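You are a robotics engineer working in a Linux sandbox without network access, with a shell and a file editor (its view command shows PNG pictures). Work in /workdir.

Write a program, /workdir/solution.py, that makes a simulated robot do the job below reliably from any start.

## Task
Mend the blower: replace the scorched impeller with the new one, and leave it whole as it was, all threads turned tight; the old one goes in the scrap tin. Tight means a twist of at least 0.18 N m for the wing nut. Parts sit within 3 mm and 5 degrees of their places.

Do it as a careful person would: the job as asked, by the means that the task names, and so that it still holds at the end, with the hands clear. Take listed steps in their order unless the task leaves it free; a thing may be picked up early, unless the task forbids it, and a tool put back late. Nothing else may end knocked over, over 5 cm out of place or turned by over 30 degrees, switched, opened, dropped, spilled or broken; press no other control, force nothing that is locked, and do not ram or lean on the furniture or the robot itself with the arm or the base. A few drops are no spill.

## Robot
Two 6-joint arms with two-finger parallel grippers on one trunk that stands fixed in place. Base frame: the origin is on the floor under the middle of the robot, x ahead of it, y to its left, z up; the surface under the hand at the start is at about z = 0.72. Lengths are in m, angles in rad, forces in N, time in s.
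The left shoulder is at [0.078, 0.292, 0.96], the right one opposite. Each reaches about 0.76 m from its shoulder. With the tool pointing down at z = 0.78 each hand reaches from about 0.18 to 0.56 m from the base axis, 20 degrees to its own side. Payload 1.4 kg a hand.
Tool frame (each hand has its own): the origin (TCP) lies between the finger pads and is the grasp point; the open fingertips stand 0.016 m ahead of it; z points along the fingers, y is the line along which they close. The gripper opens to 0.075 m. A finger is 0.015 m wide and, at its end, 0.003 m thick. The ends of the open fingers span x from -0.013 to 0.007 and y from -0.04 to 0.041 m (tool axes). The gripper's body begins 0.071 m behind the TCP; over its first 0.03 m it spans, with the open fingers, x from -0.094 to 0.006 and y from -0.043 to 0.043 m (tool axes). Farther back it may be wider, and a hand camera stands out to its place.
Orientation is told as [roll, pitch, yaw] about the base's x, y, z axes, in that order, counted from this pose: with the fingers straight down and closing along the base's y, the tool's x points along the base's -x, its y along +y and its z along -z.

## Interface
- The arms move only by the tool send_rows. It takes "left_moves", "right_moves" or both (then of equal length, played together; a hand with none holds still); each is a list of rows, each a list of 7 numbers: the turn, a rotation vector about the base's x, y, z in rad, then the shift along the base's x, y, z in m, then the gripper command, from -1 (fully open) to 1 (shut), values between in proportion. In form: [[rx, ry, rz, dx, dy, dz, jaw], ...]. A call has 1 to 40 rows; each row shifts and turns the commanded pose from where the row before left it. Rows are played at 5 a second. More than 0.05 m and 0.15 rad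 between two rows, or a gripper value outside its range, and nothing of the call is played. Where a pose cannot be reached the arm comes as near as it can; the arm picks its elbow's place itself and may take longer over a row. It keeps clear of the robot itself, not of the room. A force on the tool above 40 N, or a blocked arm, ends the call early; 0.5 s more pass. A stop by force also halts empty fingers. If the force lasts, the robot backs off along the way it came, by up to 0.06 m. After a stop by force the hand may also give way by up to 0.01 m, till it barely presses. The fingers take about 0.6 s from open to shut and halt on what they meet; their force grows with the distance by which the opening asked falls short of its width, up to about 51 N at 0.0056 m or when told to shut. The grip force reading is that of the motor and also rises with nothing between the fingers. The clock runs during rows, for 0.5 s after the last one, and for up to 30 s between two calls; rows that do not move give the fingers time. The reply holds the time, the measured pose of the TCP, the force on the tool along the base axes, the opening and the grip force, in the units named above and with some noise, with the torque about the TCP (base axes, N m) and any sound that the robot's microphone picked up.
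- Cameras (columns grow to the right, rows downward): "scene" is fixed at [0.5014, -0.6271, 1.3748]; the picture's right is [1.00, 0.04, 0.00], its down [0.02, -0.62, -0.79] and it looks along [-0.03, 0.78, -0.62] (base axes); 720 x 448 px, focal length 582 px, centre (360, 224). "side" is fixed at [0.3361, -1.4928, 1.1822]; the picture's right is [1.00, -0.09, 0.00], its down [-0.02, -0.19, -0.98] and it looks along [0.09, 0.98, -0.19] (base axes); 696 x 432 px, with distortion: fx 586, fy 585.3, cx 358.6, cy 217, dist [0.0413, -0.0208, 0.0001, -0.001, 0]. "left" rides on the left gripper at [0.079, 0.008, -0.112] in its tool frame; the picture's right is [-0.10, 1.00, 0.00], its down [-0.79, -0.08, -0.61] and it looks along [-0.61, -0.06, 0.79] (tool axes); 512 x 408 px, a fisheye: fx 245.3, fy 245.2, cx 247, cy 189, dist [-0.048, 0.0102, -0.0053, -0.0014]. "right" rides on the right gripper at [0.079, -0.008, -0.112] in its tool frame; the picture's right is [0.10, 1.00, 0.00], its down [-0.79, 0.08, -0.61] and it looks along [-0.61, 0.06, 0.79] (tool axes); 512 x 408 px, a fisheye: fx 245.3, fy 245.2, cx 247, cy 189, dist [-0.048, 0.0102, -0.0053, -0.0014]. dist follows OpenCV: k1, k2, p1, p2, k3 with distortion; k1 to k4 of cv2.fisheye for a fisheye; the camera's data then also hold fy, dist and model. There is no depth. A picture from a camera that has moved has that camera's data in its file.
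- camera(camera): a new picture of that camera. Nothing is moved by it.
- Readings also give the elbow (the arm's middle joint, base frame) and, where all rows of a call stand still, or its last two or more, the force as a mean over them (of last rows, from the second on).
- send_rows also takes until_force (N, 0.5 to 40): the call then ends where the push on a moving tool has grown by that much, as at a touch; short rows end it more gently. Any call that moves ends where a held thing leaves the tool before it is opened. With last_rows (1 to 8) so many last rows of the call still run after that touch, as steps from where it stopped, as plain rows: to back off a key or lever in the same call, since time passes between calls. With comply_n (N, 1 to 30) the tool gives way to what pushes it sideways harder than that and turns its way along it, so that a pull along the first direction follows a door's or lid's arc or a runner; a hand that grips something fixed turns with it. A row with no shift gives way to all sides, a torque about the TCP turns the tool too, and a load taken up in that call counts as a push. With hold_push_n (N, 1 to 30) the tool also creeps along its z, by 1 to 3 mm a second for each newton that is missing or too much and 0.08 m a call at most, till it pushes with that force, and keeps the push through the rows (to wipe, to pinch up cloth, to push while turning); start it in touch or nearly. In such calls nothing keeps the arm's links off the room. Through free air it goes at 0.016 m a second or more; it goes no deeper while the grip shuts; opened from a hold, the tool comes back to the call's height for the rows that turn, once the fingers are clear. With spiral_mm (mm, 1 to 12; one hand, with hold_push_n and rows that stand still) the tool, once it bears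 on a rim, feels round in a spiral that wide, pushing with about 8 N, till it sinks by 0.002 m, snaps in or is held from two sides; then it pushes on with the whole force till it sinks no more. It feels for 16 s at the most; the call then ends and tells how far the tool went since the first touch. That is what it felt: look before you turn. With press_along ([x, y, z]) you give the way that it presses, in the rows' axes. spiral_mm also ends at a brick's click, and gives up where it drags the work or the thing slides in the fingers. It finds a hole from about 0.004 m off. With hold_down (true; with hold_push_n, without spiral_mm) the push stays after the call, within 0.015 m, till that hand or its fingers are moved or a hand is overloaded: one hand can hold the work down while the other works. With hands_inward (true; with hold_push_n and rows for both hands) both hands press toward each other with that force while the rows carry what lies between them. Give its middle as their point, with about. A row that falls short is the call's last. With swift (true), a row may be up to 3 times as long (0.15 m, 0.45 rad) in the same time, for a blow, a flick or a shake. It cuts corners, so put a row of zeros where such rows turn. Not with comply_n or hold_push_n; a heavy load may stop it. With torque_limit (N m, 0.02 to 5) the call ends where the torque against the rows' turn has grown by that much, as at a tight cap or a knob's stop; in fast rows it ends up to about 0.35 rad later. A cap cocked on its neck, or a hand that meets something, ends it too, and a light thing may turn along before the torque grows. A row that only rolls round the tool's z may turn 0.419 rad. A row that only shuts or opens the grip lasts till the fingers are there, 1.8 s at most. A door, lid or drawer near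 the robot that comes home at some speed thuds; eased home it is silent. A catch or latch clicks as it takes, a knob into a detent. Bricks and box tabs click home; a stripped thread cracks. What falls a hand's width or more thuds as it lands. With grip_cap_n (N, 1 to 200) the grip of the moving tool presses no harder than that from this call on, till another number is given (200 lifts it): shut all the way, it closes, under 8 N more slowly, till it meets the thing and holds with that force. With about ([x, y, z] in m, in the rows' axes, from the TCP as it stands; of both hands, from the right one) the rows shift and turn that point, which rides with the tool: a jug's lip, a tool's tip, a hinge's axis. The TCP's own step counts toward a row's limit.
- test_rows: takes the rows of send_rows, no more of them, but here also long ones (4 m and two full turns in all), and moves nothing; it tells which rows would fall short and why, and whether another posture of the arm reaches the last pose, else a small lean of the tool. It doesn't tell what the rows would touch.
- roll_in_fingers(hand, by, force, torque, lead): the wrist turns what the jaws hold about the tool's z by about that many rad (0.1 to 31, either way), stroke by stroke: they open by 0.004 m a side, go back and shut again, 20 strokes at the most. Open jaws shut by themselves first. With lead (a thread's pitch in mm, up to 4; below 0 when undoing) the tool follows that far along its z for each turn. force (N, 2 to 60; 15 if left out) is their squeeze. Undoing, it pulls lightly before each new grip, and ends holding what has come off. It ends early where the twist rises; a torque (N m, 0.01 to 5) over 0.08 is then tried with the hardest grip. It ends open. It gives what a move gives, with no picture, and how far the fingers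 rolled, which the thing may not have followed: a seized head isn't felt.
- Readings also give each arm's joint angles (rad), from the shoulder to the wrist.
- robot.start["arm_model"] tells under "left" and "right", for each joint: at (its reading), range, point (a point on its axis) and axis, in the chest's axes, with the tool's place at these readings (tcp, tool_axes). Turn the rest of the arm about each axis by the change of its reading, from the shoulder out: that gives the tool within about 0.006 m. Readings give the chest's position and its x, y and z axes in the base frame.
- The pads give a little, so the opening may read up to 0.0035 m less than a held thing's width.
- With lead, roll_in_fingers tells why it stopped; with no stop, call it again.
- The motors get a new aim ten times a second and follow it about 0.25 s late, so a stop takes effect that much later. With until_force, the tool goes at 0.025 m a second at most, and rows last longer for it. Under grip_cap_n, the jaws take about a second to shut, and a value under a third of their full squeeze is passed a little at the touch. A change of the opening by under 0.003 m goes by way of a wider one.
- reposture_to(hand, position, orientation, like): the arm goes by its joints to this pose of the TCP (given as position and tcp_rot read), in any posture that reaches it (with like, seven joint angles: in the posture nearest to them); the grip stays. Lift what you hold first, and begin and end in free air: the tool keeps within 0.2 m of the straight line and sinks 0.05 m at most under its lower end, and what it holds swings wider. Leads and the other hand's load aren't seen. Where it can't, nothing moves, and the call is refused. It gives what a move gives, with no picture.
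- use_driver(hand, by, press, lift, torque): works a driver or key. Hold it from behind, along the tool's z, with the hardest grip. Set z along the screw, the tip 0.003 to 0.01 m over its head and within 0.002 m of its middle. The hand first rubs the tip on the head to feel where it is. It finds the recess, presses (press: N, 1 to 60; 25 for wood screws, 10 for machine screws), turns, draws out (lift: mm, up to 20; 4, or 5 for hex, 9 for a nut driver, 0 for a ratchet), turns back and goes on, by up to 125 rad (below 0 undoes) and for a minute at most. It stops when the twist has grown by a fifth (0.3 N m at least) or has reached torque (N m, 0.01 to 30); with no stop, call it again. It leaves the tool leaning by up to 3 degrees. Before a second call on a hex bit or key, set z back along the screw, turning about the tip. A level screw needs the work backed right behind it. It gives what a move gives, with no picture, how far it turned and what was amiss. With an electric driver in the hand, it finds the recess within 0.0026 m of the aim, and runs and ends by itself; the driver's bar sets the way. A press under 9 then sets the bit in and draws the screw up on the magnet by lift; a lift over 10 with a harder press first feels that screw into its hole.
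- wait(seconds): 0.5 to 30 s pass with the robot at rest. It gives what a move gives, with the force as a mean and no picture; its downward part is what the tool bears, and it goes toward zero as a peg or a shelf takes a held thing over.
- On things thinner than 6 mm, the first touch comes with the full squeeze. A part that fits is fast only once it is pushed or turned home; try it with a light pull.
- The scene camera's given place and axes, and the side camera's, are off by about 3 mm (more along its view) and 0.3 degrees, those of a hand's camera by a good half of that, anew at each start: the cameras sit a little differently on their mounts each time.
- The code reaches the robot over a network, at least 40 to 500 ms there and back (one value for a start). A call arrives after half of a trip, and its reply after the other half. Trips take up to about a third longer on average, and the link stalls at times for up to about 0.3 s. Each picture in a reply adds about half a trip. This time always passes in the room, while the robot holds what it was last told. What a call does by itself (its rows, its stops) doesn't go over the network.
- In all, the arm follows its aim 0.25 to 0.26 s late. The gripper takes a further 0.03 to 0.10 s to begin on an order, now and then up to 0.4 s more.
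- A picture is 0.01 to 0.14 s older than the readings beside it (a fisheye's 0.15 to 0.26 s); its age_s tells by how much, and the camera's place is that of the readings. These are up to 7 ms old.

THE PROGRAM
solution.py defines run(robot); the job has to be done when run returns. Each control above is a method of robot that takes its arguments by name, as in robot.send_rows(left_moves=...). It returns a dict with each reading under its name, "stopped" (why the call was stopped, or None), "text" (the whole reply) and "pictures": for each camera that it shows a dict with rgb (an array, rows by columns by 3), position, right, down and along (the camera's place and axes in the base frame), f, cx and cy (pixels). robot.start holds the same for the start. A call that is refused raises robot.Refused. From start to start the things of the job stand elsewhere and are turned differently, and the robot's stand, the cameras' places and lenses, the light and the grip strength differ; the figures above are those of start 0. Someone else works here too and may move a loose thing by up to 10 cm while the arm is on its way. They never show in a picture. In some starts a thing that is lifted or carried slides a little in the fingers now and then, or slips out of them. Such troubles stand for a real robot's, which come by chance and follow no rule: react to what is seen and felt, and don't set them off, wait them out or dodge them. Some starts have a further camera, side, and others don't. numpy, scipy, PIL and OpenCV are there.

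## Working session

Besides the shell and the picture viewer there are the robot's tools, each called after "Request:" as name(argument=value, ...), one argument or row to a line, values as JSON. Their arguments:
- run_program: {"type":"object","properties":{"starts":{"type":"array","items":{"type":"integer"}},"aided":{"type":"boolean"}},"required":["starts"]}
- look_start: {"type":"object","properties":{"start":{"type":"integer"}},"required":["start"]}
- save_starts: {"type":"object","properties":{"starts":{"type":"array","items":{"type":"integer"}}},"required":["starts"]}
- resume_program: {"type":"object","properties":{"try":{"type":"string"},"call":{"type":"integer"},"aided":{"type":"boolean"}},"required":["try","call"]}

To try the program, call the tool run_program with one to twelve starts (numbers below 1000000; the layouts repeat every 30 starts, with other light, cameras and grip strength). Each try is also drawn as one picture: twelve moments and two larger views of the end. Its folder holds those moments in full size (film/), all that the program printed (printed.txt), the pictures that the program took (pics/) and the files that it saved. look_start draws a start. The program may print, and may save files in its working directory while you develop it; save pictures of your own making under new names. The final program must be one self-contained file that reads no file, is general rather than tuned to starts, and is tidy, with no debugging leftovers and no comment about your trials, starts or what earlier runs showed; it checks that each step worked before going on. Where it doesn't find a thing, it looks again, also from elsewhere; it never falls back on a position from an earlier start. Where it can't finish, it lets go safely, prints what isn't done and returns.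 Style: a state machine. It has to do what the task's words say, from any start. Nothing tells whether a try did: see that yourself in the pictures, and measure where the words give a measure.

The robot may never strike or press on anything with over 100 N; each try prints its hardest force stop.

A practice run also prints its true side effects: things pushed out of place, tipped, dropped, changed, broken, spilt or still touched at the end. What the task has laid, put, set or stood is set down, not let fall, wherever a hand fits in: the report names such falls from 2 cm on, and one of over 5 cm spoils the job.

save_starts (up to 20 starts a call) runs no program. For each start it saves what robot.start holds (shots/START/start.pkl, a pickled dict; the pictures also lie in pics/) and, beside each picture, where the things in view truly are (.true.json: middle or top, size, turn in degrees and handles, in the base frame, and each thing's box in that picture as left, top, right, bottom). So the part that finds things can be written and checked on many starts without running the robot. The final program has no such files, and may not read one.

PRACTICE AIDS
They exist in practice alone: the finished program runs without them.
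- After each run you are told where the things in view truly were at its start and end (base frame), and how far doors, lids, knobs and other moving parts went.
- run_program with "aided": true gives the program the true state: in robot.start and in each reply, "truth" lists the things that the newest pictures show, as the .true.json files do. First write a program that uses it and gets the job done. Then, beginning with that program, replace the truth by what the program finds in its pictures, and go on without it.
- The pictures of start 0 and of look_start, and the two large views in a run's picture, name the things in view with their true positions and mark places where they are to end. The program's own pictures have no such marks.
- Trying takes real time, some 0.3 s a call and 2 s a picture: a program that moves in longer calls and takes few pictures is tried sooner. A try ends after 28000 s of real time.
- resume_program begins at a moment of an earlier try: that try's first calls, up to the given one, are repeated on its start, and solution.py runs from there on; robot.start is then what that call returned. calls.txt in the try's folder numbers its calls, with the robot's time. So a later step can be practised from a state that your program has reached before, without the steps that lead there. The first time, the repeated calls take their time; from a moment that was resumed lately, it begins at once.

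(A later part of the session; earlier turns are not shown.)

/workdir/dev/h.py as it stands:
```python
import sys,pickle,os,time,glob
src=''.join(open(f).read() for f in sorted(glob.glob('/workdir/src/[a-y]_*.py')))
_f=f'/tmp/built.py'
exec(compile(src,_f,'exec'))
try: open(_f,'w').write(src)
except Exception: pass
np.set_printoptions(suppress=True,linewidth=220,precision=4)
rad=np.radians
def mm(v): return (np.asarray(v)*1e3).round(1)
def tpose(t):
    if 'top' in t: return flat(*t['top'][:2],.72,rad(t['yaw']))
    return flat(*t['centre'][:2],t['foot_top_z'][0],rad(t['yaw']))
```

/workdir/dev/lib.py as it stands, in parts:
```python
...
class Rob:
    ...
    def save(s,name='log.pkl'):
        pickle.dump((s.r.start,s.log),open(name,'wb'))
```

```bash
cd /workdir; cat src/g_hand.py
```

```text
# ---------------------------------------------------------------- handling parts

TIP_CORNER = np.array([0.005, 0, 0.016])
PECKS = [(0, 0), (0, 0)] + [(radius * np.cos(angle), radius * np.sin(angle)) for radius in (0.0022, 0.004)
                            for angle in np.radians([0, 180, 60, 240, 120, 300])]


class Hand:
    """Picks parts up, sets them down and fits them."""

    def __init__(self, arm, eyes):
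        self.arm, self.eyes, self.width = arm, eyes, 0.0
        self.tried = []

    def feel_cover(self):
        """Touches the cover, which tells where the fingertips are in the camera's view."""
        arm, eyes = self.arm, self.eyes
        corners = [np.array([x, y, 0.074]) for x in (-0.051, 0.051) for y in (-0.03, 0.03)]
        corner = min(corners, key=lambda corner: norm(carry(eyes.blower.pose, corner) - arm.base))
        arm.follow([0.02])
        for height in (0.03, 0.012):
            point = carry(eyes.blower.pose, corner)
            goal = hand_at(point, arm.bearing(point), 0.3)
            self.eyes.travel(above(goal, height))
            eyes.see_blower()
        met = arm.descend(goal)
        if met is None or met > 0.008 or not eyes.see_blower():
            raise Trouble('the cover was not felt where it was seen')
        arm.calibration.feel(TIP_CORNER, 0.074)
        arm.go(above(goal, 0.03))

    def easiest(self, poses):
        """Of several poses of the tool, the one in reach with the most room and the least roll."""
        poses = [pose for pose in poses if self.arm.reaches(pose) and self.arm.reaches(above(pose, 0.03), 0)]
        if not poses:
            return None
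        room = self.eyes.table.hand_room(np.array([carry(pose, HAND) for pose in poses]))
        best = np.argmax(room - 0.01 * abs(np.array([self.arm.roll(pose) for pose in poses])))
        return poses[best] if room[best] > -0.5 else None

    def stance(self, part):
        """A part's pose, taken as level unless it is clearly tilted."""
        pose = self.eyes.where(part)
        return levelled(pose) if slant(pose) < 0.09 else pose

    def drawback(self, part, goal):
        """How much speaks against one of several grips: the blower close by, and tries like it that have failed."""
        if len(part.grip.askews) == 1:
            return 0
        tries = sum(apart(goal, pose) < 0.02 and norm(rotvec((inv(goal) @ pose)[:3, :3])) < 0.3 for pose in self.tried)
        return max(0.004 - self.eyes.table.finger_room(goal, part.grip.opening), 0) + 0.008 * tries

    def grip_for(self, part, leans):
        """The tool's pose for a grip, in the part's axes: the first in reach that has the least drawback."""
        pose, choices = self.stance(part), []
        for lean, askew in product((*leans, 0.1, 0.5, -0.1, 0.7, -0.35, 0.9), part.grip.askews):
            grip = hand_at([part.grip.offset, 0, part.grip.height], part.grip.turn + askew, lean)
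            goal = self.easiest([alike @ grip for alike in part.alike(pose)])
            if goal is not None:
                choices.append((self.drawback(part, goal), inv(pose) @ goal))
                if choices[-1][0] == 0:
                    break
        if not choices:
            raise Trouble(f'the {part.name} is out of reach')
        return min(choices, key=first)[1]

    def approach(self, part, leans):
        """Brings the open fingers just above a part, following it if it has moved; returns the grip's pose."""
        self.arm.follow([part.grip.opening])
        grip, height = self.grip_for(part, leans), 0.06
        for _ in range(6):
            self.eyes.travel(above(self.stance(part) @ grip, height))
            moved = self.eyes.find(part)
            goal = self.stance(part) @ grip
            turn = wrap(tool_yaw(goal) - tool_yaw(self.arm.pose()))
            if height < 0.03 and moved < 0.005 and abs(turn) < 0.2 and self.arm.reaches(goal, 0.003):
                return goal
            grip, height = self.grip_for(part, leans), 0.06 if moved > 0.015 else 0.021
        raise Trouble(f'the {part.name} could not be followed')

    def close_in(self, part, goal):
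        """Lowers the open fingers round a part; returns whether it is then seen between them."""
        arm, grip = self.arm, part.grip
        arm.go(above(goal, 0.014), step=0.01)
        arm.settle(above(goal, 0.014))
        if grip.ledge is not None:
            gap = carry(goal, TIP_CORNER)[2] - self.eyes.where(part)[2, 3] - grip.ledge
            met = arm.descend(above(goal, -gap))
            if met is None or met > 0.011:
                raise Trouble(f'the {part.name} was not felt where it was seen')
            goal = above(goal, met)
            if part.state == 'loose':
                part.pose = above(part.pose, met)
        level = self.eyes.where(part)[2, 3]
        arm.go(goal, step=0.008)
        if grip.ledge is None and norm(arm.miss()) > 0.006 + 0.004 * arm.stretch(goal):
            raise Trouble(f'the fingers met something at the {part.name}')
        arm.settle(goal)
        moved = self.eyes.find(part)
        if part.state == 'loose':
            self.eyes.set_height(part, level)
        return moved < 0.005

    def pick(self, part, leans=(0.2, 0.35, 0.5)):
        for _ in range(2):
            self.tried.append(self.approach(part, leans))
            if self.close_in(part, self.tried[-1]):
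                break
            self.rise(0.04)
        else:
            raise Trouble(f'the {part.name} has moved')
        self.close_on(part)
        self.lift(part, 0.045)

    def close_on(self, part):
        if abs(self.arm.shut() - part.grip.width) > 0.003:
            raise Trouble(f'the grip on the {part.name} missed')
        self.tried.clear()
        self.take_over(part)

    def take_over(self, part):
        """Notes that a part now moves with the hand, midway between the fingers."""
        local = inv(self.arm.pose()) @ self.eyes.where(part)
        local[1, 3] -= carry(local, part.grip.height * UP)[1]
        part.state, part.pose, self.width = 'held', inv(self.arm.calibration.seat) @ local, self.arm.read('width')

    def holds(self):
        return abs(self.arm.read('width') - self.width) < 0.004

    def lift(self, part, height):
        arm, start = self.arm, self.arm.pose()
        arm.go(arm.nearest(above(start, height)), step=0.008)
        if not self.holds():
            raise Trouble(f'the {part.name} did not come along')
        if arm.miss()[2] < -0.015:
            arm.go(start, step=0.008)
            self.let_go(part)
            raise Trouble(f'the {part.name} is stuck')
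        self.eyes.look()

    def rise(self, height):
        self.arm.go(self.arm.nearest(above(self.arm.pose(), height)), step=0.015)

    def withdraw(self):
        """Opens the fingers and rises clear of everything."""
        here = self.arm.nearest(self.arm.pose(), 0)
        self.arm.follow([here, min(self.arm.read('width') + 0.03, 0.075)])
        self.rise(max(0.02, TRAVEL + 0.016 - here[2, 3]))

    def holding(self, part, pose):
        """The tool's pose that puts the held part in this one."""
        return pose @ inv(self.arm.calibration.seat @ part.pose)

    def putting(self, part, pose):
        """The tool's pose that puts the held part in this pose, the same way round if that is feasible."""
        goals = [self.holding(part, alike) for alike in part.alike(pose)]
        goal = self.easiest(goals[:1] if part.period > 1 else goals)
        goal = self.easiest(goals) if goal is None else goal
        if goal is None:
            raise Trouble(f'the place for the {part.name} is out of reach')
        return goal

    def let_go(self, part, wider=0.02):
        """Eases the push on a held part that rests on something, and opens the fingers."""
        arm = self.arm
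        here = arm.pose()
        arm.follow([here, here])
        part.state, part.pose = 'loose', self.eyes.where(part)
        arm.follow([min(arm.read('width') + wider, 0.075)])

    def set_down(self, part):
        arm, spot = self.arm, self.eyes.spot_for(part)
        if part in self.eyes.nuts:
            spot = spot @ flat(0, 0, 0, -wrap(tool_yaw(self.holding(part, np.eye(4))), np.pi) / 2)
        self.eyes.travel(above(self.putting(part, spot), 0.04))
        self.eyes.look()
        met = arm.descend(self.putting(part, spot), 0.016)
        if met is None or met > 0.014 or not self.holds():
            self.eyes.shunned.append((part, spot))
            part.spot = None
            raise Trouble(f'the {part.name} did not come to rest on the table')
        self.let_go(part)
        self.rise(0.06)

    def set_down_here(self, part):
        """Lowers a held part on whatever is below it."""
        if self.arm.descend(above(self.arm.pose(), TABLE - self.eyes.where(part)[2, 3]), 0.016) is None:
            raise Trouble(f'there is nothing under the {part.name}')
        self.let_go(part)

    def over_tin(self, part):
        """The tool's pose that rests the held part in the tin, tilted as little as the arm's reach allows."""
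        middle = self.eyes.tin.pose[:3, 3]
        bearing = self.arm.bearing(middle)
        upright = self.holding(part, np.eye(4))
        sideways = flat(0, 0, 0, bearing - np.pi / 2 - tool_yaw(upright))
        for inset, tilt in product((0.012, 0.024), np.arange(0.2, 0.86, 0.05)):
            pose = frame(rot(-tilt * towards(bearing + np.pi / 2)), middle - inset * tilt / 0.7 * towards(bearing))
            pose = pose @ sideways
            goal = self.holding(part, above(pose, TABLE + 0.004 - carry(pose, part.corners)[:, 2].min()))
            if self.arm.reaches(goal, 0.012) and self.arm.reaches(above(goal, 0.05)):
                return goal
        raise Trouble('the scrap tin is out of reach')

    def scrap(self, part):
        arm = self.arm
        for _ in range(3):
            self.eyes.travel(above(self.over_tin(part), 0.05))
            if self.eyes.find(self.eyes.tin) < 0.015:
                break
        goal = self.over_tin(part)
        arm.go(above(goal, 0.04), step=0.015)
        met = arm.descend(goal, 0.024)
        if met is None or met > 0.018 or not self.holds():
            raise Trouble(f'the {part.name} did not come to rest in the tin')
        self.let_go(part, 0.016)
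        part.pose = flat(*part.pose[:2, 3], TABLE + 0.004, 0)
        arm.go(shift(*-0.04 * arm.pose()[:3, 2] + 0.02 * UP) @ arm.pose(), step=0.015)

    def fit(self, part):
        """Lowers a held part into its place on the blower, trying beside it where it does not go in."""
        arm, eyes = self.arm, self.eyes
        clear = 0.03 if part is eyes.new else 0.019
        self.eyes.travel(above(self.putting(part, eyes.blower.pose @ part.home), clear + 0.025))
        if not eyes.see_blower():
            raise Trouble('the blower is not where it was')
        for x, y in PECKS:
            for step in (0.012, 0.004):
                goal = self.putting(part, eyes.blower.pose @ shift(y, x, 0) @ part.home)
                arm.go(above(goal, clear), step=step)
                if step > 0.01:
                    eyes.see_blower()
            arm.settle(above(goal, clear))
            arm.link.heard = ''
            met = arm.descend(goal)
            if part is eyes.new and met is not None and met < 0.008:
                arm.go(above(goal, met - 0.016), step=0.004, learn=False)
                met = arm.pose()[2, 3] - goal[2, 3] if 'snap' in arm.link.heard else None
            elif part is eyes.new and met is not None and met < 0.022:
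                eyes.set_height(part, eyes.blower.pose[2, 3] + SHAFT_TOP)
            if not self.holds():
                raise Trouble(f'the {part.name} slipped')
            if met is not None and met < 0.0045:
                self.let_go(part)
                self.rise(0.05)
                return
            arm.go(above(arm.pose(), 0.015), step=0.008)
        raise Trouble(f'the {part.name} does not go into its place')


# ---------------------------------------------------------------- turning the guard over

class Helper:
    """The right arm; it keeps out of the way, but rolls the guard over in the air if that has landed on its back."""

    MEETING, SLOPE, BANK = np.array([0.33, 0.14, TABLE + 0.215]), 0.3, -0.22

    def __init__(self, link, eyes, hand):
        self.arm, self.eyes, self.hand = Arm(link, 'right'), eyes, hand
        self.bearing = self.arm.bearing(self.MEETING)
        self.rest = hand_at(self.arm.base + [0.16, 0, TABLE + 0.245], 0, 0)
        self.ready = hand_at(self.arm.base + 0.28 * towards(self.bearing) + (TABLE + 0.24) * UP, self.bearing, 0.4)
        slope = frame(rot(UP * self.bearing) @ rot([0, self.SLOPE, 0]) @ rot([self.BANK, 0, 0]), self.MEETING)
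        self.guard_pose = slope @ flat(0, 0, -Guard.HEIGHT / 2, np.pi / 2)

    def pinch(self, back, roll):
        """The tool's pose, nearly level, with the fingertips this far short of the middle of the guard's drum."""
        return hand_at(self.MEETING, self.bearing, np.pi / 2 - self.SLOPE) @ flat(0, 0, -back, roll + self.BANK)

    def holds(self):
        return abs(self.arm.read('width') - Guard.HEIGHT) < 0.004

    def receive(self, guard):
        """Takes the guard by its drum from the left hand, which holds it by its strap."""
        self.eyes.travel(self.hand.putting(guard, self.guard_pose))
        for _ in range(2):
            self.eyes.look()
            self.hand.arm.go(self.hand.putting(guard, self.guard_pose), step=0.01)
        self.arm.go(0.075, self.ready, self.pinch(0.08, -np.pi / 2))
        self.arm.go(self.pinch(0, -np.pi / 2), step=0.01)
        self.arm.settle(self.pinch(0, -np.pi / 2))
        self.arm.shut()
        if not self.holds():
            raise Trouble(f'the right hand\'s grip on the {guard.name} missed')
        self.hand.let_go(guard)
        self.hand.rise(0.04)

    def hand_back(self, guard):
        """Rolls the guard half a turn, with the left hand aside, and lets that hand take it."""
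        left, aside = self.hand.arm, self.MEETING + 0.1 * towards(self.bearing) + 0.045 * UP
        self.eyes.travel(hand_at(aside, left.bearing(aside), 0.35))
        self.arm.go(self.pinch(0, np.pi / 2))
        guard.lay(False)
        guard.pose, views = self.guard_pose, 0
        for side, height in ((-1, 0.055), (1, 0.05), (1, 0.035)):
            grip = hand_at((guard.grip.height + 0.002) * UP, side * guard.grip.turn, 0.1)
            self.eyes.travel(above(guard.pose @ grip, height))
            views += self.eyes.see_aloft(guard)
        if views < 2:
            raise Trouble(f'the {guard.name} was not seen in the right hand')
        left.go(guard.grip.opening, above(guard.pose @ grip, 0.025), guard.pose @ grip, step=0.008)
        left.settle(guard.pose @ grip)
        self.hand.close_on(guard)
        self.retire()

    def retire(self):
        """Lets go, draws back and goes to rest."""
        here = self.arm.pose()
        if here[2, 2] > -0.7:
            self.arm.go(0.075, self.arm.nearest(here @ shift(0, 0, -0.08)), step=0.012)
            self.arm.go(self.ready)
        if apart(here, self.rest) > 0.01 or abs(here - self.rest).max() > 0.1:
            self.arm.go(self.rest)

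    def put_down(self):
        """Lowers the guard on whatever lies before this arm, and slips the fingers off it."""
        arm, bearing = self.arm, self.bearing - 0.3
        goal = hand_at(arm.base + 0.34 * towards(bearing) + (TABLE + 0.02) * UP, bearing, 0.8) @ flat(0, 0, 0, np.pi / 2)
        arm.go(above(goal, 0.2))
        arm.descend(goal)
        arm.go(Guard.HEIGHT + 0.012, arm.pose() @ shift(0, 0, -0.05), step=0.01)
        arm.go(above(goal, 0.2))


# ---------------------------------------------------------------- turning wing nuts

class Spanner:
    """Turns wing nuts stroke by stroke; a nut's pose keeps count of its height and of its wings' way."""

    OPEN, TIGHT = 0.046, 0.4
    STROKES = [(np.pi, 0.3, 0.012), (np.pi / 2, 0.3, 0.012), (np.pi / 2, 0.4, 0.01), (np.pi / 2, 0.5, 0.004)]

    def __init__(self, arm, eyes, hand):
        self.arm, self.eyes, self.hand = arm, eyes, hand
        self.trim = 0.0

    def stroke_for(self, nut):
        """The longest stroke, and the hand's lean for it, that the arm reaches at a nut's stud."""
        foot = (self.eyes.blower.pose @ nut.home)[:3, 3]
        bearing = self.arm.bearing(foot)
        for span, lean, margin in self.STROKES:
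            ends = product((bearing - span / 2 - 0.06, bearing + span / 2 + 0.06), (foot, foot + 0.02 * UP))
            if all(self.arm.reaches(hand_at(point, yaw, lean), margin) for yaw, point in ends):
                return span, lean
        raise Trouble('a wing nut is out of reach')

    def swing(self, nut, angle, rise, step, **options):
        """Turns the hand about a nut's stud; returns whether a torque limit stopped it."""
        stud, start = (self.eyes.blower.pose @ nut.home)[:3, 3], self.arm.goal
        poses = [above(turned(start, stud, angle * s), rise * s) for s in easing(abs(angle) / step)]
        with suppress(Slip):
            return self.arm.follow(poses, swift=step > 0.15, **options)
        return False

    def note(self, nut, angle=0.0):
        """Counts a turn of a gripped nut, and takes its wings' way from the fingers' opening."""
        wings = tool_yaw(self.arm.pose()) + (np.pi / 2 if self.arm.read('width') > 0.02 else 0)
        height = np.clip(nut.pose[2, 3] + angle / (2 * np.pi) * PITCH, nut.home[2, 3], FREE_NUT)
        nut.pose = flat(*nut.home[:2, 3], height, wings - heading(self.eyes.blower.pose))

    def grip_pose(self, nut, way):
        """The tool's pose for a stroke: low on the boss, or on the wing tips and well above the strap's edge."""
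        span, lean = self.stroke_for(nut)
        pose = self.eyes.where(nut)
        limit = self.arm.bearing(pose[:3, 3]) - way * (span / 2 + 0.06)
        yaw = limit + way * (way * (heading(pose) - limit) % span)
        lowest = nut.home[2, 3] + nut.grip.height + 0.005 * abs(np.sin(yaw - heading(pose)))
        tips = max(lowest, nut.pose[2, 3] + 0.0014) + self.trim
        return hand_at(carry(self.eyes.blower.pose, [*nut.home[:2, 3], tips]), yaw, lean)

    def has_hold(self, nut):
        """Whether the fingers are on a nut's boss or on its wing tips."""
        width = self.arm.read('width')
        return abs(width - nut.grip.width) < 0.003 or abs(width - 0.033) < 0.004

    def grip(self, nut, way):
        """Takes hold of a nut on its stud, for a stroke that way."""
        arm, widths = self.arm, []
        for twist in (0, 0, np.pi / 4, np.pi / 4, np.pi / 4, np.pi / 4):
            goal, here = self.grip_pose(nut, way), arm.pose()
            arm.follow([here, self.OPEN])
            if apart(goal, here) > 0.015:
                for height in (0.05, 0.022):
                    self.eyes.travel(above(self.grip_pose(nut, way), height))
                    if not self.eyes.see_blower() and height > 0.03:
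                        raise Trouble('the blower is not where it was')
                arm.go(above(self.grip_pose(nut, way), 0.004), step=0.008)
            else:
                arm.follow([above(here, 0.002), above(here, 0.004)])
                self.swing(nut, arm.roll(goal) - arm.roll(here), goal[2, 3] - here[2, 3], 0.3)
            self.eyes.see_blower()
            goal = self.grip_pose(nut, way)
            arm.go(goal, step=0.004)
            arm.settle(goal)
            widths.append(arm.shut())
            if self.has_hold(nut):
                return self.note(nut)
            self.trim = np.clip(self.trim + 0.0008 * np.sign(widths[-1] - nut.grip.width), -0.0025, 0.0025)
            nut.pose = nut.pose @ flat(0, 0, 0, twist)
        if max(widths) < 0.008:
            nut.state, nut.pose, self.trim = 'loose', self.eyes.where(nut), 0.0
            raise Trouble('a wing nut is gone from its stud')
        raise Trouble('the fingers find no hold on a wing nut')

    def turn(self, nut, angle, step=0.13, **options):
        """Turns a gripped nut; returns whether a torque limit stopped it."""
        before = self.arm.roll(self.arm.pose())
        stopped = self.swing(nut, angle, angle / (2 * np.pi) * PITCH, step, **options)
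        if nut.state == 'fitted':
            self.note(nut, self.arm.roll(self.arm.pose()) - before)
        return stopped

    def room(self, nut, way):
        """How far the hand can still turn that way."""
        return self.stroke_for(nut)[0] / 2 - way * self.arm.roll(self.arm.goal)

    def comes_free(self):
        """Tries a gripped nut with a light pull."""
        here = self.arm.pose()
        with suppress(Slip):
            self.arm.go(above(here, 0.01), step=0.005, learn=False)
        if self.hand.holds() and self.arm.pose()[2, 3] - here[2, 3] > 0.005:
            return True
        self.arm.follow([here, here])
        return False

    def stays_on(self, nut):
        """Whether a nut that was in the hand stays on its stud; from then on it counts as fitted."""
        pose = inv(self.eyes.blower.pose) @ self.eyes.where(nut)
        if apart(pose, nut.home) > 0.007 or pose[2, 3] > FREE_NUT + 0.012 or (self.hand.holds() and self.comes_free()):
            return False
        nut.state, nut.pose = 'fitted', flat(*nut.home[:2, 3], FREE_NUT - PITCH / 2 * self.hand.holds(), heading(pose))
        return True

    def undo(self, nut):
        """Unscrews a nut and lifts it off."""
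        for _ in range(int(9 * 2 * np.pi / self.stroke_for(nut)[0])):
            self.grip(nut, 1)
            self.turn(nut, self.room(nut, 1), 0.13 if nut.pose[2, 3] < nut.home[2, 3] + 0.0003 else 0.3)
            if nut.pose[2, 3] > FREE_NUT - 0.0007 and self.has_hold(nut):
                self.hand.take_over(nut)
                if not self.stays_on(nut):
                    self.hand.lift(nut, 0.02)
                    return
        raise Trouble('a wing nut does not come off')

    def pick(self, nut):
        """Picks a nut up for its stud; one that needs an odd lean is only moved into the open."""
        lean = self.stroke_for(nut)[1]
        self.hand.pick(nut, [lean])
        if abs(np.arcsin(self.hand.holding(nut, np.eye(4))[2, 0]) + lean) > 0.25:
            self.hand.set_down(nut)
            raise Trouble('a wing nut was hard to get at, and has been moved into the open')

    def start(self, nut):
        """Sets a held nut on its stud and turns it till the thread takes."""
        arm, eyes, span = self.arm, self.eyes, self.stroke_for(nut)[0]

        def on_stud(x=0.0, y=0.0):
            stud = carry(eyes.blower.pose, [*nut.home[:2, 3], FREE_NUT])
            yaw = arm.bearing(stud) + span / 2
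            upright = self.hand.holding(nut, np.eye(4))
            return flat(*stud, yaw) @ flat(x, y, 0, -tool_yaw(upright)) @ upright

        self.eyes.travel(above(on_stud(), 0.035))
        if not eyes.see_blower():
            raise Trouble('the blower is not where it was')
        for x, y in PECKS:
            arm.go(above(on_stud(x, y), 0.011), step=0.01)
            eyes.see_blower()
            goal = on_stud(x, y)
            arm.go(above(goal, 0.006), step=0.004)
            arm.settle(above(goal, 0.006))
            met = arm.descend(goal, 0.004)
            if met is not None and -0.003 < met < 0.004:
                arm.follow([above(goal, min(met, 0.001) - 0.004)] * 2)
                self.turn(nut, -span)
                if self.stays_on(nut):
                    return
                self.swing(nut, span, 0.002, 0.3)
            else:
                arm.go(above(arm.pose(), 0.012), step=0.006)
            if not self.hand.holds():
                raise Trouble('a wing nut slipped')
        raise Trouble('a wing nut does not take its thread')

    def draws_tight(self, nut):
        """Turns a gripped nut on in short steps; returns whether two twists running show that it is tight."""
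        twists = []
        while self.room(nut, -1) > 0 and (len(twists) < 2 or max(twists[-2:]) > 0.2):
            self.turn(nut, -0.12)
            twists.append(abs(self.arm.read('moment')[2]))
            if len(twists) > 1 and min(twists[-2:]) >= self.TIGHT:
                return True
        return False

    def stroke_ends_tight(self, nut):
        while self.turn(nut, -self.room(nut, -1), torque_limit=0.2):
            if self.draws_tight(nut):
                return True
            if self.room(nut, -1) < 0.1:
                break
        return False

    def tighten(self, nut):
        """Screws a nut on till it is tight; a twist before the last turn counts only if new grips meet it too."""
        twists = 0
        for _ in range(int(9 * 2 * np.pi / self.stroke_for(nut)[0])):
            self.grip(nut, -1)
            twists = twists + 1 if self.stroke_ends_tight(nut) else 0
            if twists >= (1 if nut.pose[2, 3] < nut.home[2, 3] + PITCH / 8 else 3):
                break
            self.trim = min(self.trim + 0.001 * (twists > 0), 0.0025)
        else:
            raise Trouble('a wing nut does not get tight')
        if nut.pose[2, 3] > nut.home[2, 3] + 2 * PITCH:
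            self.undo(nut)
            raise Trouble('a wing nut binds before it is down')
        print(f'The wing nut is tight, at a twist of {abs(self.arm.read("moment")[2]):.2f} N m.')
        here = self.arm.pose()
        self.arm.follow([here, here, self.OPEN])
        self.hand.rise(0.04)
```

```bash
cd /workdir; cat src/h_job.py
```

```text
# ---------------------------------------------------------------- the job

class Job:
    """The state machine; each state is a method that returns the next one, and trouble leads to `recover`."""

    TRIES = 7

    def __init__(self, robot):
        self.link = Link(robot)
        self.arm = Arm(self.link, 'left')
        self.eyes = eyes = Eyes(self.arm)
        self.hand = Hand(self.arm, eyes)
        self.spanner, self.helper = Spanner(self.arm, eyes, self.hand), Helper(self.link, eyes, self.hand)
        stack = [eyes.cover, eyes.guard, *eyes.nuts]
        self.steps = ([(part, 'on the table') for part in stack[::-1]] + [(eyes.old, 'in the tin')]
                      + [(part, 'on the blower') for part in [eyes.new] + stack])
        self.state, self.failures, self.prepared = self.make_room, 0, False

    def run(self):
        while self.state:
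            self.advance()

    def advance(self):
        try:
            self.state = self.state()
        except (Trouble, ValueError, cv2.error) as trouble:
            print(f'Trouble: {trouble}.')
            self.failures += 1
            self.state = self.recover if self.failures < self.TRIES else self.give_up

    def make_room(self):
        self.helper.retire()
        return self.calibrate

    def calibrate(self):
        self.arm.calibration.forget()
        self.prepared, self.spanner.trim = False, 0.0
        self.eyes.find_blower()
        self.hand.feel_cover()
        return self.survey

    def survey(self):
        self.eyes.survey()
        self.prepared = True
        return self.take

    def take(self):
        part, place = self.steps[0]
        if part not in self.eyes.nuts:
            self.hand.pick(part)
        elif part.state == 'loose':
            self.spanner.pick(part)
        elif place == 'on the table':
            self.spanner.undo(part)
        return self.deliver

    def deliver(self):
        part, place = self.steps[0]
        if part.upturned:
            self.helper.receive(part)
            return self.turn_over
        if place == 'on the table':
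            self.hand.set_down(part)
        elif place == 'in the tin':
            self.hand.scrap(part)
        elif part in self.eyes.nuts:
            if part.state == 'held':
                self.spanner.start(part)
            self.spanner.tighten(part)
        else:
            self.hand.fit(part)
        return self.check

    def turn_over(self):
        part, place = self.steps[0]
        self.helper.hand_back(part)
        self.hand.set_down(part)
        return self.check if place == 'on the table' else self.take

    def check(self):
        (part, place), eyes = self.steps[0], self.eyes
        if place == 'on the table':
            eyes.find(part)
        elif place == 'in the tin':
            eyes.find(part)
            if not eyes.in_tin(part):
                raise Trouble(f'the {part.name} lies beside the tin')
        elif part not in eyes.nuts:
            if not eyes.in_place(part):
                raise Trouble(f'the {part.name} does not sit in its place')
            part.state, part.pose = 'fitted', part.home
        return self.step_done

    def step_done(self):
        (part, place), self.failures = self.steps.pop(0), 0
        print(f'Done: the {part.name} is {place}.')
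        return self.take if self.steps else self.finish

    def recover(self):
        """Gets the hand clear; after repeated trouble a part is gripped anew, or the arm calibrated anew."""
        eyes, hand, part = self.eyes, self.hand, self.eyes.held()
        if self.helper.holds() and not (part and hand.holds()):
            eyes.guard.state = 'loose'
            hand.withdraw()
            return self.turn_over
        self.helper.retire()
        if part in eyes.nuts and self.spanner.stays_on(part):
            part = None
        if part and not hand.holds():
            part.state, part.pose = 'loose', levelled(eyes.where(part))
        elif part:
            hand.rise(0.03)
            if self.failures % 2 == 0:
                hand.set_down(part)
            return self.look_again
        hand.withdraw()
        anew = not self.prepared or (self.failures == 3 and eyes.cover.state == 'fitted')
        return self.calibrate if anew else self.look_again

    def look_again(self):
        (part, place), eyes = self.steps[0], self.eyes
        pictures = [picture for picture in eyes.views_of(eyes.blower) if eyes.see_blower(picture)]
        if not pictures:
            eyes.find_blower()
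            eyes.survey()
        if place == 'in the tin':
            eyes.seek(eyes.tin, pictures)
        if part.state == 'loose':
            eyes.seek(part, pictures)
        if place == 'in the tin' and eyes.in_tin(part):
            return self.step_done
        return self.deliver if part.state == 'held' else self.take

    def give_up(self):
        part = self.eyes.held()
        if part or not self.helper.holds():
            with suppress(Trouble):
                self.helper.retire()
        for put in (self.hand.set_down, self.hand.set_down_here):
            if part and part.state == 'held' and self.hand.holds():
                with suppress(Trouble):
                    put(part)
        with suppress(Trouble):
            self.hand.withdraw()
        for part, place in self.steps:
            print(f'Not done: the {part.name} is not {place}.')
        return self.finish

    def finish(self):
        with suppress(Trouble):
            self.arm.travel(hand_at(self.arm.base + [0.22, 0, TABLE + 0.27], 0, 0), TRAVEL + 0.03)
        with suppress(Trouble):
            if self.helper.holds():
                self.helper.put_down()
            self.helper.retire()


def run(robot):
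    Job(robot).run()
```

Request:
resume_program(
  try="028_start41",
  call=505,
  aided=true,
)

```text
start 41: the program ran to its end; ended at 1153 s after 159 calls; force stops 0; side effects: blower guard on the floor; picture: runs/045_start41/film.png
truly, at the start (base frame, m): blower body middle [0.558, 0.094, 0.762], turned -113.0 degrees; blue fan cover middle [0.54, 0.101, 0.799], turned -113.0 degrees; finger guard middle [0.54, 0.101, 0.804], turned -113.0 degrees; impeller middle [0.596, 0.321, 0.747], turned -126.0 degrees; wing nut middle [0.568, 0.167, 0.805], turned -113.0 degrees; wing nut middle [0.512, 0.035, 0.805], turned -113.0 degrees; scorched impeller middle [0.54, 0.101, 0.787], turned -113.0 degrees; scrap tin top [0.607, -0.147, 0.724], turned -84.0 degrees
truly, at the end (base frame, m): blower body middle [0.558, 0.094, 0.762], turned -112.0 degrees; blue fan cover middle [0.54, 0.102, 0.799], turned -112.0 degrees; finger guard middle [0.17, -0.031, 0.075], turned -68.0 degrees; impeller middle [0.596, 0.321, 0.747], turned -126.0 degrees; wing nut middle [0.419, -0.02, 0.729], turned 157.0 degrees; wing nut middle [0.344, 0.09, 0.729], turned -91.0 degrees; scorched impeller middle [0.54, 0.102, 0.787], turned -112.0 degrees; scrap tin top [0.607, -0.147, 0.724], turned -84.0 degrees; scrap tin middle [0.607, -0.147, 0.737], turned -84.0 degrees; spares board middle [0.578, 0.369, 0.724], turned -120.0 degrees
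truly, parts that move: smoker lid turns from 0 (shut) to 102 (open) degrees: -0 at the start, -0 to -0 on the way, -0 at the end
```

```bash
cd /workdir/runs/045_start41; ls; cat out.txt | cut -c1-220 | head -150; cat printed.txt | tail -30
```

```text
calls.txt
ck
film
film.png
looks
out.txt
pics
printed.txt
sends.pkl
shut_543_scene.png
shut_544_right.png
shut_591_scene.png
shut_592_right.png
solution.py
[505 813] RECOVER finger guard on the table 8
[507 816] LOOK_AGAIN finger guard on the table 8
[519 837]    landing False 309 6
[519 837]    landing True 700 6
[519 837]    seek finger guard True true [ 30.7 155.4   0. ] yaw -174 tilt 180 err [1.5 2.2 1.6] 0deg slant 0.0
[519 837] TAKE finger guard on the table 8
[522 854]    find finger guard loose 0.5 true [ 30.7 155.4   0. ] yaw -174 tilt 180 err [1.2 1.9 0.7] 0deg slant 0.0
[524 856]    find finger guard loose 2.9 true [ 30.7 155.4   0. ] yaw -174 tilt 180 err [-1.7  1.4  1. ] -1deg slant 0.1
[531 865]    find finger guard loose 0.2 true [ 30.7 155.4   0. ] yaw -174 tilt 180 err [-1.6  1.5  0.6] -1deg slant 0.1
[532 868]    grip 0.0216 42.4 miss [ 0.4 -0.6 -1. ] tipB [ 94.4 162.4  10.9]
[534 870]    held finger guard grip pt [65.7  1.   2.5] ytilt -0.4 true [ 30.  157.2  42. ] yaw -174 tilt 180 err [-1.1  1.8  0.7] -1deg slant 0.5
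[534 870] DELIVER finger guard on the table 8
[536 876]    held finger guard grip pt [65.8  0.6  2.1] ytilt -0.3 true [-44.2 196.3 177. ] yaw 86 tilt 159 err [-4.3  0.2 27.9] -1deg slant 21.3
[538 878]    held finger guard grip pt [65.8  0.5  2.1] ytilt -0.2 true [-44.3 201.7 177. ] yaw 86 tilt 159 err [-4.   0.  26.9] -1deg slant 20.9
[543 894]    right grip 0.0003 30.7 [-0.3  1.3  0.7] [-0.6, -0.3, -1.5] [1.4, 0.5, -0.3]
Trouble: the right hand's grip on the finger guard missed.
[545 894] RECOVER finger guard on the table 8
[551 912]    held finger guard grip pt [65.7  0.8  2.1] ytilt -0.3 true [223.7 246.   36. ] yaw 132 tilt 179 err [3.2 4.5 1.9] -1deg slant 0.2
[556 922]    met -0.0 miss [-2.2 -1.4  6. ] F [0.2, -0.3, 5.9]
[559 926] LOOK_AGAIN finger guard on the table 8
[571 950]    landing False 239 6
[571 950]    landing True 544 6
[571 950]    seek finger guard True 
[571 950] TAKE finger guard on the table 8
[574 967]    find finger guard loose 2.4 
[576 969]    find finger guard loose 0.9 
[579 973]    find finger guard loose 0.2 
[580 975]    grip 0.0216 43.9 miss [-1.  -0.3 -2.4] tipB [265.9 202.    8.6]
[582 978]    held finger guard grip pt [64.8  0.5  1.1] ytilt 0.0 true [221.6 248.3  43. ] yaw 132 tilt 180 err [1.8 2.3 1.2] -1deg slant 0.1
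[582 978] DELIVER finger guard on the table 8
[584 982]    held finger guard grip pt [64.7  0.2  0.5] ytilt 0.1 true [-43.6 199.9 178. ] yaw 86 tilt 160 err [-4.   0.8 26.2] -1deg slant 20.9
[586 985]    held finger guard grip pt [64.7  0.2  0.6] ytilt 0.1 true [-45.1 195.9 176. ] yaw 86 tilt 160 err [-4.4  0.7 27.7] -1deg slant 21.2
[591 1000]    right grip 0.0202 42.3 [ -0.4  -4.4 -16. ] [-0.7, -2.6, -0.2] [1.6, 0.0, -0.7]
[596 1006] TURN_OVER finger guard on the table 8
[600 1018]    aloft 0 true [-33.7 250.8 199. ] yaw -96 tilt 14 err [-15.5 -51.2   5.9] 1deg slant 21.2
[602 1024]    aloft 0 true [-33.7 250.8 198. ] yaw -96 tilt 14 err [-15.5 -51.2   6.9] 1deg slant 21.2
[604 1027]    aloft 0 true [-33.7 250.8 198. ] yaw -96 tilt 14 err [-15.5 -51.2   6.9] 1deg slant 21.2
Trouble: the finger guard was not seen in the right hand.
[604 1027] RECOVER finger guard on the table 8
[606 1030] TURN_OVER finger guard on the table 8
[610 1040]    aloft 0 true [-33.1 252.1 205. ] yaw -95 tilt 13 err [-16.1 -52.5  -0.1] -0deg slant 21.2
[612 1047]    aloft 0 true [-33.1 252.1 205. ] yaw -95 tilt 13 err [-16.1 -52.5  -0.1] -0deg slant 21.2
[614 1049]    aloft 0 true [-35.  251.3 196. ] yaw -95 tilt 15 err [-14.2 -51.7   8.9] -0deg slant 21.2
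Trouble: the finger guard was not seen in the right hand.
[614 1049] RECOVER finger guard on the table 8
[616 1052] TURN_OVER finger guard on the table 8
[620 1062]    aloft 0 true [-32.4 250.3 206. ] yaw -96 tilt 13 err [-16.8 -50.6  -1.1] 1deg slant 21.2
[622 1069]    aloft 0 true [-32.4 250.3 206. ] yaw -96 tilt 13 err [-16.8 -50.6  -1.1] 1deg slant 21.2
[624 1071]    aloft 0 true [-35.5 250.  196. ] yaw -96 tilt 15 err [-13.7 -50.4   8.9] 1deg slant 21.2
Trouble: the finger guard was not seen in the right hand.
[624 1071] RECOVER finger guard on the table 8
[626 1075] TURN_OVER finger guard on the table 8
[630 1084]    aloft 0 true [-32.7 251.2 205. ] yaw -95 tilt 13 err [-16.4 -51.6  -0.1] -0deg slant 21.2
[632 1091]    aloft 0 true [-32.7 251.2 206. ] yaw -95 tilt 13 err [-16.4 -51.6  -1.1] -0deg slant 21.2
[634 1093]    aloft 0 true [-35.9 250.9 196. ] yaw -95 tilt 15 err [-13.3 -51.3   8.9] -0deg slant 21.2
Trouble: the finger guard was not seen in the right hand.
[634 1093] RECOVER finger guard on the table 8
[636 1097] TURN_OVER finger guard on the table 8
[640 1106]    aloft 0 true [-33.3 249.9 203. ] yaw -95 tilt 14 err [-15.9 -50.3   1.9] -0deg slant 21.2
[642 1113]    aloft 0 true [-33.3 249.9 204. ] yaw -95 tilt 14 err [-15.9 -50.3   0.9] -0deg slant 21.2
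[644 1116]    aloft 0 true [-35.5 250.  196. ] yaw -95 tilt 15 err [-13.7 -50.4   8.9] -0deg slant 21.2
Trouble: the finger guard was not seen in the right hand.
[644 1116] GIVE_UP finger guard on the table 8
Not done: the finger guard is not on the table.
Not done: the fan cover is not on the table.
Not done: the scorched impeller is not in the tin.
Not done: the new impeller is not on the blower.
Not done: the fan cover is not on the blower.
Not done: the finger guard is not on the blower.
Not done: the wing nut is not on the blower.
Not done: the wing nut is not on the blower.
[646 1119] FINISH finger guard on the table 8
[663 1151]    met 21.1 miss [4.3 5.2 5.6] F [-0.4, -1.5, 5.2]
[664 1153]    > ["right hand out of reach, approached as far as the arm can: row 2 (row 2: the arm would meet the robot's body; ", 'heard: thud'] M [-0.01, 0.0, -0.01] w 0.0748
[664 1153] END cpu 34
```

View /workdir/runs/045_start41/film.png

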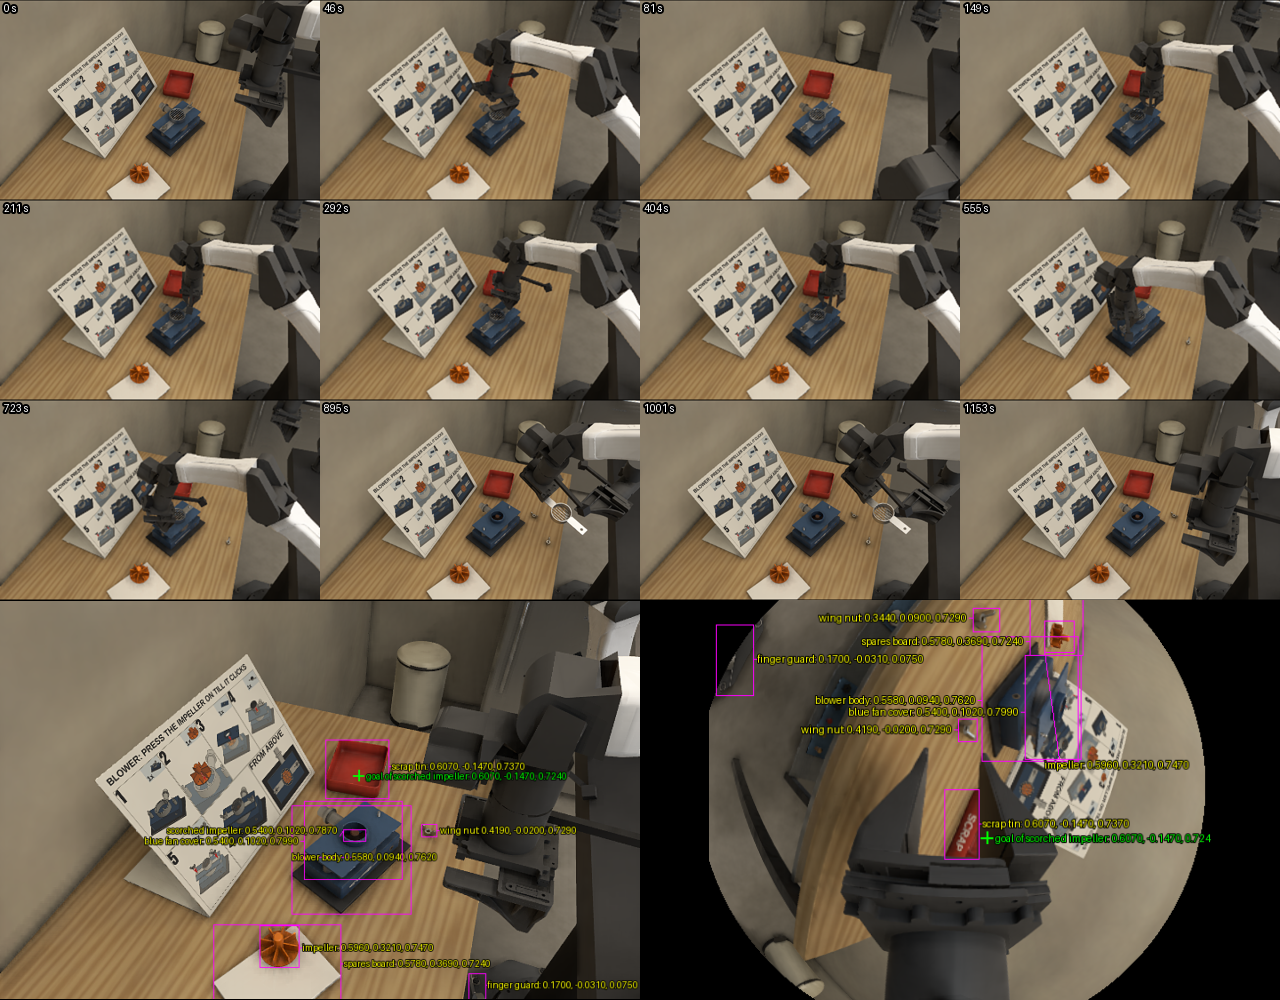

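```bash
cd /workdir/runs/045_start41; python -c "
from PIL import Image
ims=[Image.open(f).convert('RGB') for f in ['shut_543_scene.png','shut_544_right.png','shut_591_scene.png','shut_592_right.png']]
print([i.size for i in ims])
o=Image.new('RGB',(720+512,448*2))
o.paste(ims[0],(0,0));o.paste(ims[1],(720,0));o.paste(ims[2],(0,448));o.paste(ims[3],(720,448));o.save('/tmp/o.png')"; cat /workdir/dev/w.py; grep -n "right grip\|held finger\|aloft" ../041_start36/out.txt ../040_start35/out.txt | cut -c1-220
```

```text
[(720, 448), (512, 408), (720, 448), (512, 408)]
# dev wrapper: logging, checkpoints, resume
from h import *
import h,traceback,functools
G={'n':0,'truth':[],'job':None}
def out(*a): print(f"[{G['n']} {G['job'].link.readings['time_s']:.0f}]",*a)
def tr(name): return [t for t in G['truth'] if t['name']==name]
NAMES={'fan cover':'blue fan cover','new impeller':'impeller'}
def wrapm(cls,name,after):
    f=getattr(cls,name)
    @functools.wraps(f)
    def g(self,*a,**k):
        r=f(self,*a,**k)
        try: after(self,r,*a,**k)
        except Exception: traceback.print_exc(file=sys.stdout)
        return r
    setattr(cls,name,g)
def called(link,r,name,**k):
    G['n']+=1
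    if 'truth' in r and name=='camera' and k['camera']=='left': G['truth']=r['truth']
    x=[l for l in r['text'].split('\n') if l.strip() and not l.startswith(('left_','right_','chest','time','left joints','right joints'))]
    if name!='camera' and (x or r['stopped']): out('   >',[y[:110] for y in x] or r['stopped'],'M',r['left_moment'],'w',r['left_width'])
    if 'right_moves' in k and 'grip_cap_n' in k: out('   right grip',r['right_width'],r['right_grip_force'],mm(G['job'].helper.arm.miss()),r['right_contact_force'],r['left_contact_force'])
    elif 'grip_cap_n' in k: out('   grip',r['left_width'],r['left_grip_force'],'miss',mm(G['job'].arm.miss()),'tipB',tipB())
    if name=='camera' and k['camera']=='left':
        p=r['pictures']['left'];G['last']=({a:b for a,b in p.items() if a!='rgb'},np.asarray(p['rgb']))
def shot(job,tag):
    for c in('scene','right'):
        cv2.imwrite(f"{tag}_{G['n']}_{c}.png",np.asarray(job.link.call('camera',camera=c)['pictures'][c]['rgb'])[...,2::-1])
def tipB():
    j=G['job']
    return mm(carry(inv(j.arm.calibration.blower)@j.arm.pose(),TIP))
def trueB():
    if 'B' not in G:
        t=tr('blue fan cover')
        if not t: return None
        G['B']=flat(*t[0]['centre'][:2],.72,rad(t[0]['yaw']))
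    j=G['job'];B=G['B']
    return B if np.cos(heading(B)-heading(j.arm.calibration.blower))>0 else B@flat(0,0,0,np.pi)
def versus(part):
    j=G['job'];B=trueB();ts=tr(NAMES.get(part.name,part.name))
    if B is None or not ts or part.pose is None: return ''
    E=inv(j.arm.calibration.blower)@j.eyes.where(part);Ts=[(inv(B)@tpose(t),t) for t in ts];T,t=min(Ts,key=lambda x:apart(x[0],E))
    return f"true {mm(T[:3,3])} yaw {np.degrees(heading(T)):.0f} tilt {t.get('tilt')} err {mm((E-T)[:3,3])} {np.degrees(wrap(heading(E)-heading(T),part.period)):.0f}deg slant {np.degrees(slant(E)):.1f}"
def looked(e,p):
    part=e.held();meta,rgb=G['last'];d=os.path.join('looks');os.makedirs(d,exist_ok=True)
    pickle.dump(dict(meta=meta,png=cv2.imencode('.png',rgb)[1],gains=e.arm.link.gains,pose=p.pose,tool=e.arm.pose(),seat=e.calibration.seat,width=e.arm.read('width'),B=e.calibration.blower,truth=G['truth'],parts=[(x.name,x.state,x.pose) for x in e.parts+[e.tin]]),open(f"{d}/{G['n']}.pkl",'wb'))
    if part: L=e.calibration.seat@part.pose;out('   held',part.name,'grip pt',mm(carry(L,part.grip.height*UP)),'ytilt',np.degrees(L[1,2]).round(1),versus(part))
wrapm(Link,'call',called);wrapm(Eyes,'look',looked)
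wrapm(Eyes,'find',lambda e,r,t:out('   find',t.name,t.state,mm(r),versus(t)))
wrapm(Arm,'descend',lambda a,r,*x:out('   met',None if r is None else mm(r),'miss',mm(a.miss()),'F',a.read('contact_force')))
wrapm(Spanner,'comes_free',lambda s,r:out('   free',r))
wrapm(Spanner,'turn',lambda s,r,nut,angle,*a,**k:out('   turn',round(np.degrees(angle)),r,'z',mm(nut.pose[2,3]) if nut.state=='fitted' else '','Mz',s.arm.read('moment')[2],'miss',mm(s.arm.miss()),'w',s.arm.read('width'),'trim',mm(s.trim),'M',s.arm.read('moment')[:2],'F',s.arm.read('contact_force'),'tip',tipB(),'yawB',round(np.degrees(wrap(tool_yaw(s.arm.pose())-heading(s.eyes.blower.pose),np.pi)))))
def nut_truth(nut):
    j=G['job'];c=(trueB()@nut.home)[:3,3];t=min(tr('wing nut'),key=lambda t:norm(c-t['centre']));b=tr('blue fan cover')
    return t['centre'][2],round(np.degrees(wrap(rad(t['yaw']-b[0]['yaw'])))) if b else None
wrapm(Spanner,'grip',lambda s,r,nut,way:G['truth'] and out('   NUT',*nut_truth(nut)))
wrapm(Eyes,'survey',lambda e,r:[out('   spot',p.name,mm(p.spot[:2,3]),round(np.degrees(heading(p.spot)))) for p in e.parts if p.spot is not None])
wrapm(Eyes,'seek',lambda e,r,t,*a:out('   seek',t.name,getattr(t,'upturned',0),versus(t)))
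wrapm(Eyes,'landing',lambda e,r,p,t,m:out('   landing',t.upturned,round(r[0]),len(p)))
wrapm(Arm,'shut',lambda a,r:(a.hand=='right' or G['job'].helper.holds()) and shot(G['job'],'shut'))
wrapm(Eyes,'see_aloft',lambda e,r,t:out('   aloft',r,versus(t)))
_obs=Calibration.observe
def observe(c,fitter,reach):
    j=G['job'];t0=tipB();f=fitter.fit
    def spy(e,sp,*a,**k):
        fitter.res=f(e,sp,*a,**k);r=log6(inv(e)@fitter.res.pose);fitter.chi=r@np.linalg.solve(sp,r);return fitter.res
    fitter.fit=spy;ok=_obs(c,fitter,reach);d=tipB()-t0
    if not ok or abs(d).max()>2 or fitter.chi>25: out('   see',ok,int(fitter.res.good),fitter.res.seen,'chi',round(fitter.chi),'tip',tipB(),'corr',d.round(1))
    return ok
Calibration.observe=observe
_feel=Calibration.feel
def feel(c,*a): t0=tipB();_feel(c,*a);out('   feel corr',(tipB()-t0).round(1),'seat',mm(c.state[c.SEAT]))
Calibration.feel=feel
Link.__getstate__=lambda s:{k:v for k,v in s.__dict__.items() if k!='robot'}
def play(robot,resume=None,until=None,prepare=None):
    sys.stdout=open('out.txt','w',1)
    if resume:
        job,g=pickle.load(open(resume,'rb'));G.update(g);job.link.robot=robot
        if 'left_position' in robot.start: job.link.readings=robot.start
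    else: job=Job(robot)
    G['job']=job
    if prepare: prepare(job)
    loop(job,until)
def loop(job,until):
    try:
        while job.state:
            s=job.state.__name__;out(s.upper(),*((job.steps[0][0].name,job.steps[0][1]) if job.steps else ()),len(job.steps))
            os.makedirs('ck',exist_ok=True);pickle.dump((job,{k:v for k,v in G.items() if k in('n','B','truth')}),open(f"ck/{G['n']}.pkl",'wb'))
            if until and until(job): break
            job.advance()
    except Exception: traceback.print_exc(file=sys.stdout)
    out('END cpu',round(time.process_time()))
_send=Arm.send
def send(a,rows,**o):
    q0=a.joints();c=a.commanded.copy();goal=a.goal.copy();way=a.way.copy();tr_=a.friction.state[6:].reshape(2,6).T.copy()
    try: return _send(a,rows,**o)
    finally:
        if a.hand=='left':
            with open('sends.pkl','ab') as f: pickle.dump(dict(n=G['n'],who=[x.name for x in traceback.extract_stack()[-5:-1]],rows=len(rows),q0=q0,c=c,q=a.joints(),goal=goal,pose=a.pose(),way=way,trail=tr_,F=a.read('contact_force'),M=a.read('moment'),w=a.read('width'),g=a.read('grip_force')),f)
Arm.send=send
../041_start36/out.txt:13:[338 542]    held finger guard grip pt [-65.3   0.7  27.8] ytilt -0.1 true [-209.7   67.3   38. ] yaw -113 tilt 179 err [-1.3  1.4  6. ] -0deg slant 0.8
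../041_start36/out.txt:15:[340 546]    held finger guard grip pt [-65.5   2.7  28.3] ytilt -0.1 true [-51.7 191.9 194. ] yaw -102 tilt 163 err [ 2.  -0.3 12.6] -3deg slant 16.8
../041_start36/out.txt:16:[342 547]    held finger guard grip pt [-65.6   2.7  28.5] ytilt -0.1 true [-50.5 191.3 196. ] yaw -99 tilt 163 err [-0.2  0.2 12.4] -3deg slant 16.8
../041_start36/out.txt:17:[346 560]    right grip 0.02 45.3 [2.5 0.2 1.1] [-0.7, -1.6, 0.1] [0.3, 1.5, -1.8]
../041_start36/out.txt:19:[355 575]    aloft 1 true [-55.  194.9 174. ] yaw 80 tilt 22 err [-4.7  0.7 24.8] -1deg slant 23.1
../041_start36/out.txt:20:[357 581]    aloft 1 true [-55.  194.9 174. ] yaw 80 tilt 22 err [-1.7 -1.5 23.8] -1deg slant 22.4
../041_start36/out.txt:21:[359 583]    aloft 1 true [-55.  194.9 173. ] yaw 80 tilt 22 err [-1.2 -1.7 24.8] -1deg slant 22.9
../041_start36/out.txt:23:[368 602]    held finger guard grip pt [ 1.5  0.6 17.7] ytilt -0.4 true [ 78.8 184.1  35. ] yaw -168 tilt 1 err [ 2.4 -0.1  2.7] -0deg slant 0.4
../040_start35/out.txt:11:[459 673]    held finger guard grip pt [66.3 -0.3  3.7] ytilt 0.1 true [175.   50.7  44. ] yaw 98 tilt 180 err [-0.8  1.   2.2] -1deg slant 0.2
../040_start35/out.txt:13:[461 677]    held finger guard grip pt [66.4 -0.5  4.2] ytilt 0.1 true [131.5 100.3 195. ] yaw 167 tilt 164 err [2.1 1.5 9.1] -0deg slant 17.0
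../040_start35/out.txt:14:[463 679]    held finger guard grip pt [66.4 -0.5  4.3] ytilt 0.2 true [132.5 100.6 197. ] yaw 167 tilt 164 err [1.3 1.2 9.5] -0deg slant 17.1
../040_start35/out.txt:15:[467 691]    right grip 0.0205 40.4 [ 0.3 -1.2 -5.4] [-1.2, -4.8, 0.1] [1.7, 0.8, -1.4]
../040_start35/out.txt:35:[530 797]    held finger guard grip pt [ 0.9  0.  16.1] ytilt 0.1 true [ 341.5 -316.    35. ] yaw -173 tilt 2 err [ 3.4 -0.2  2.3] 0deg slant 0.3
```

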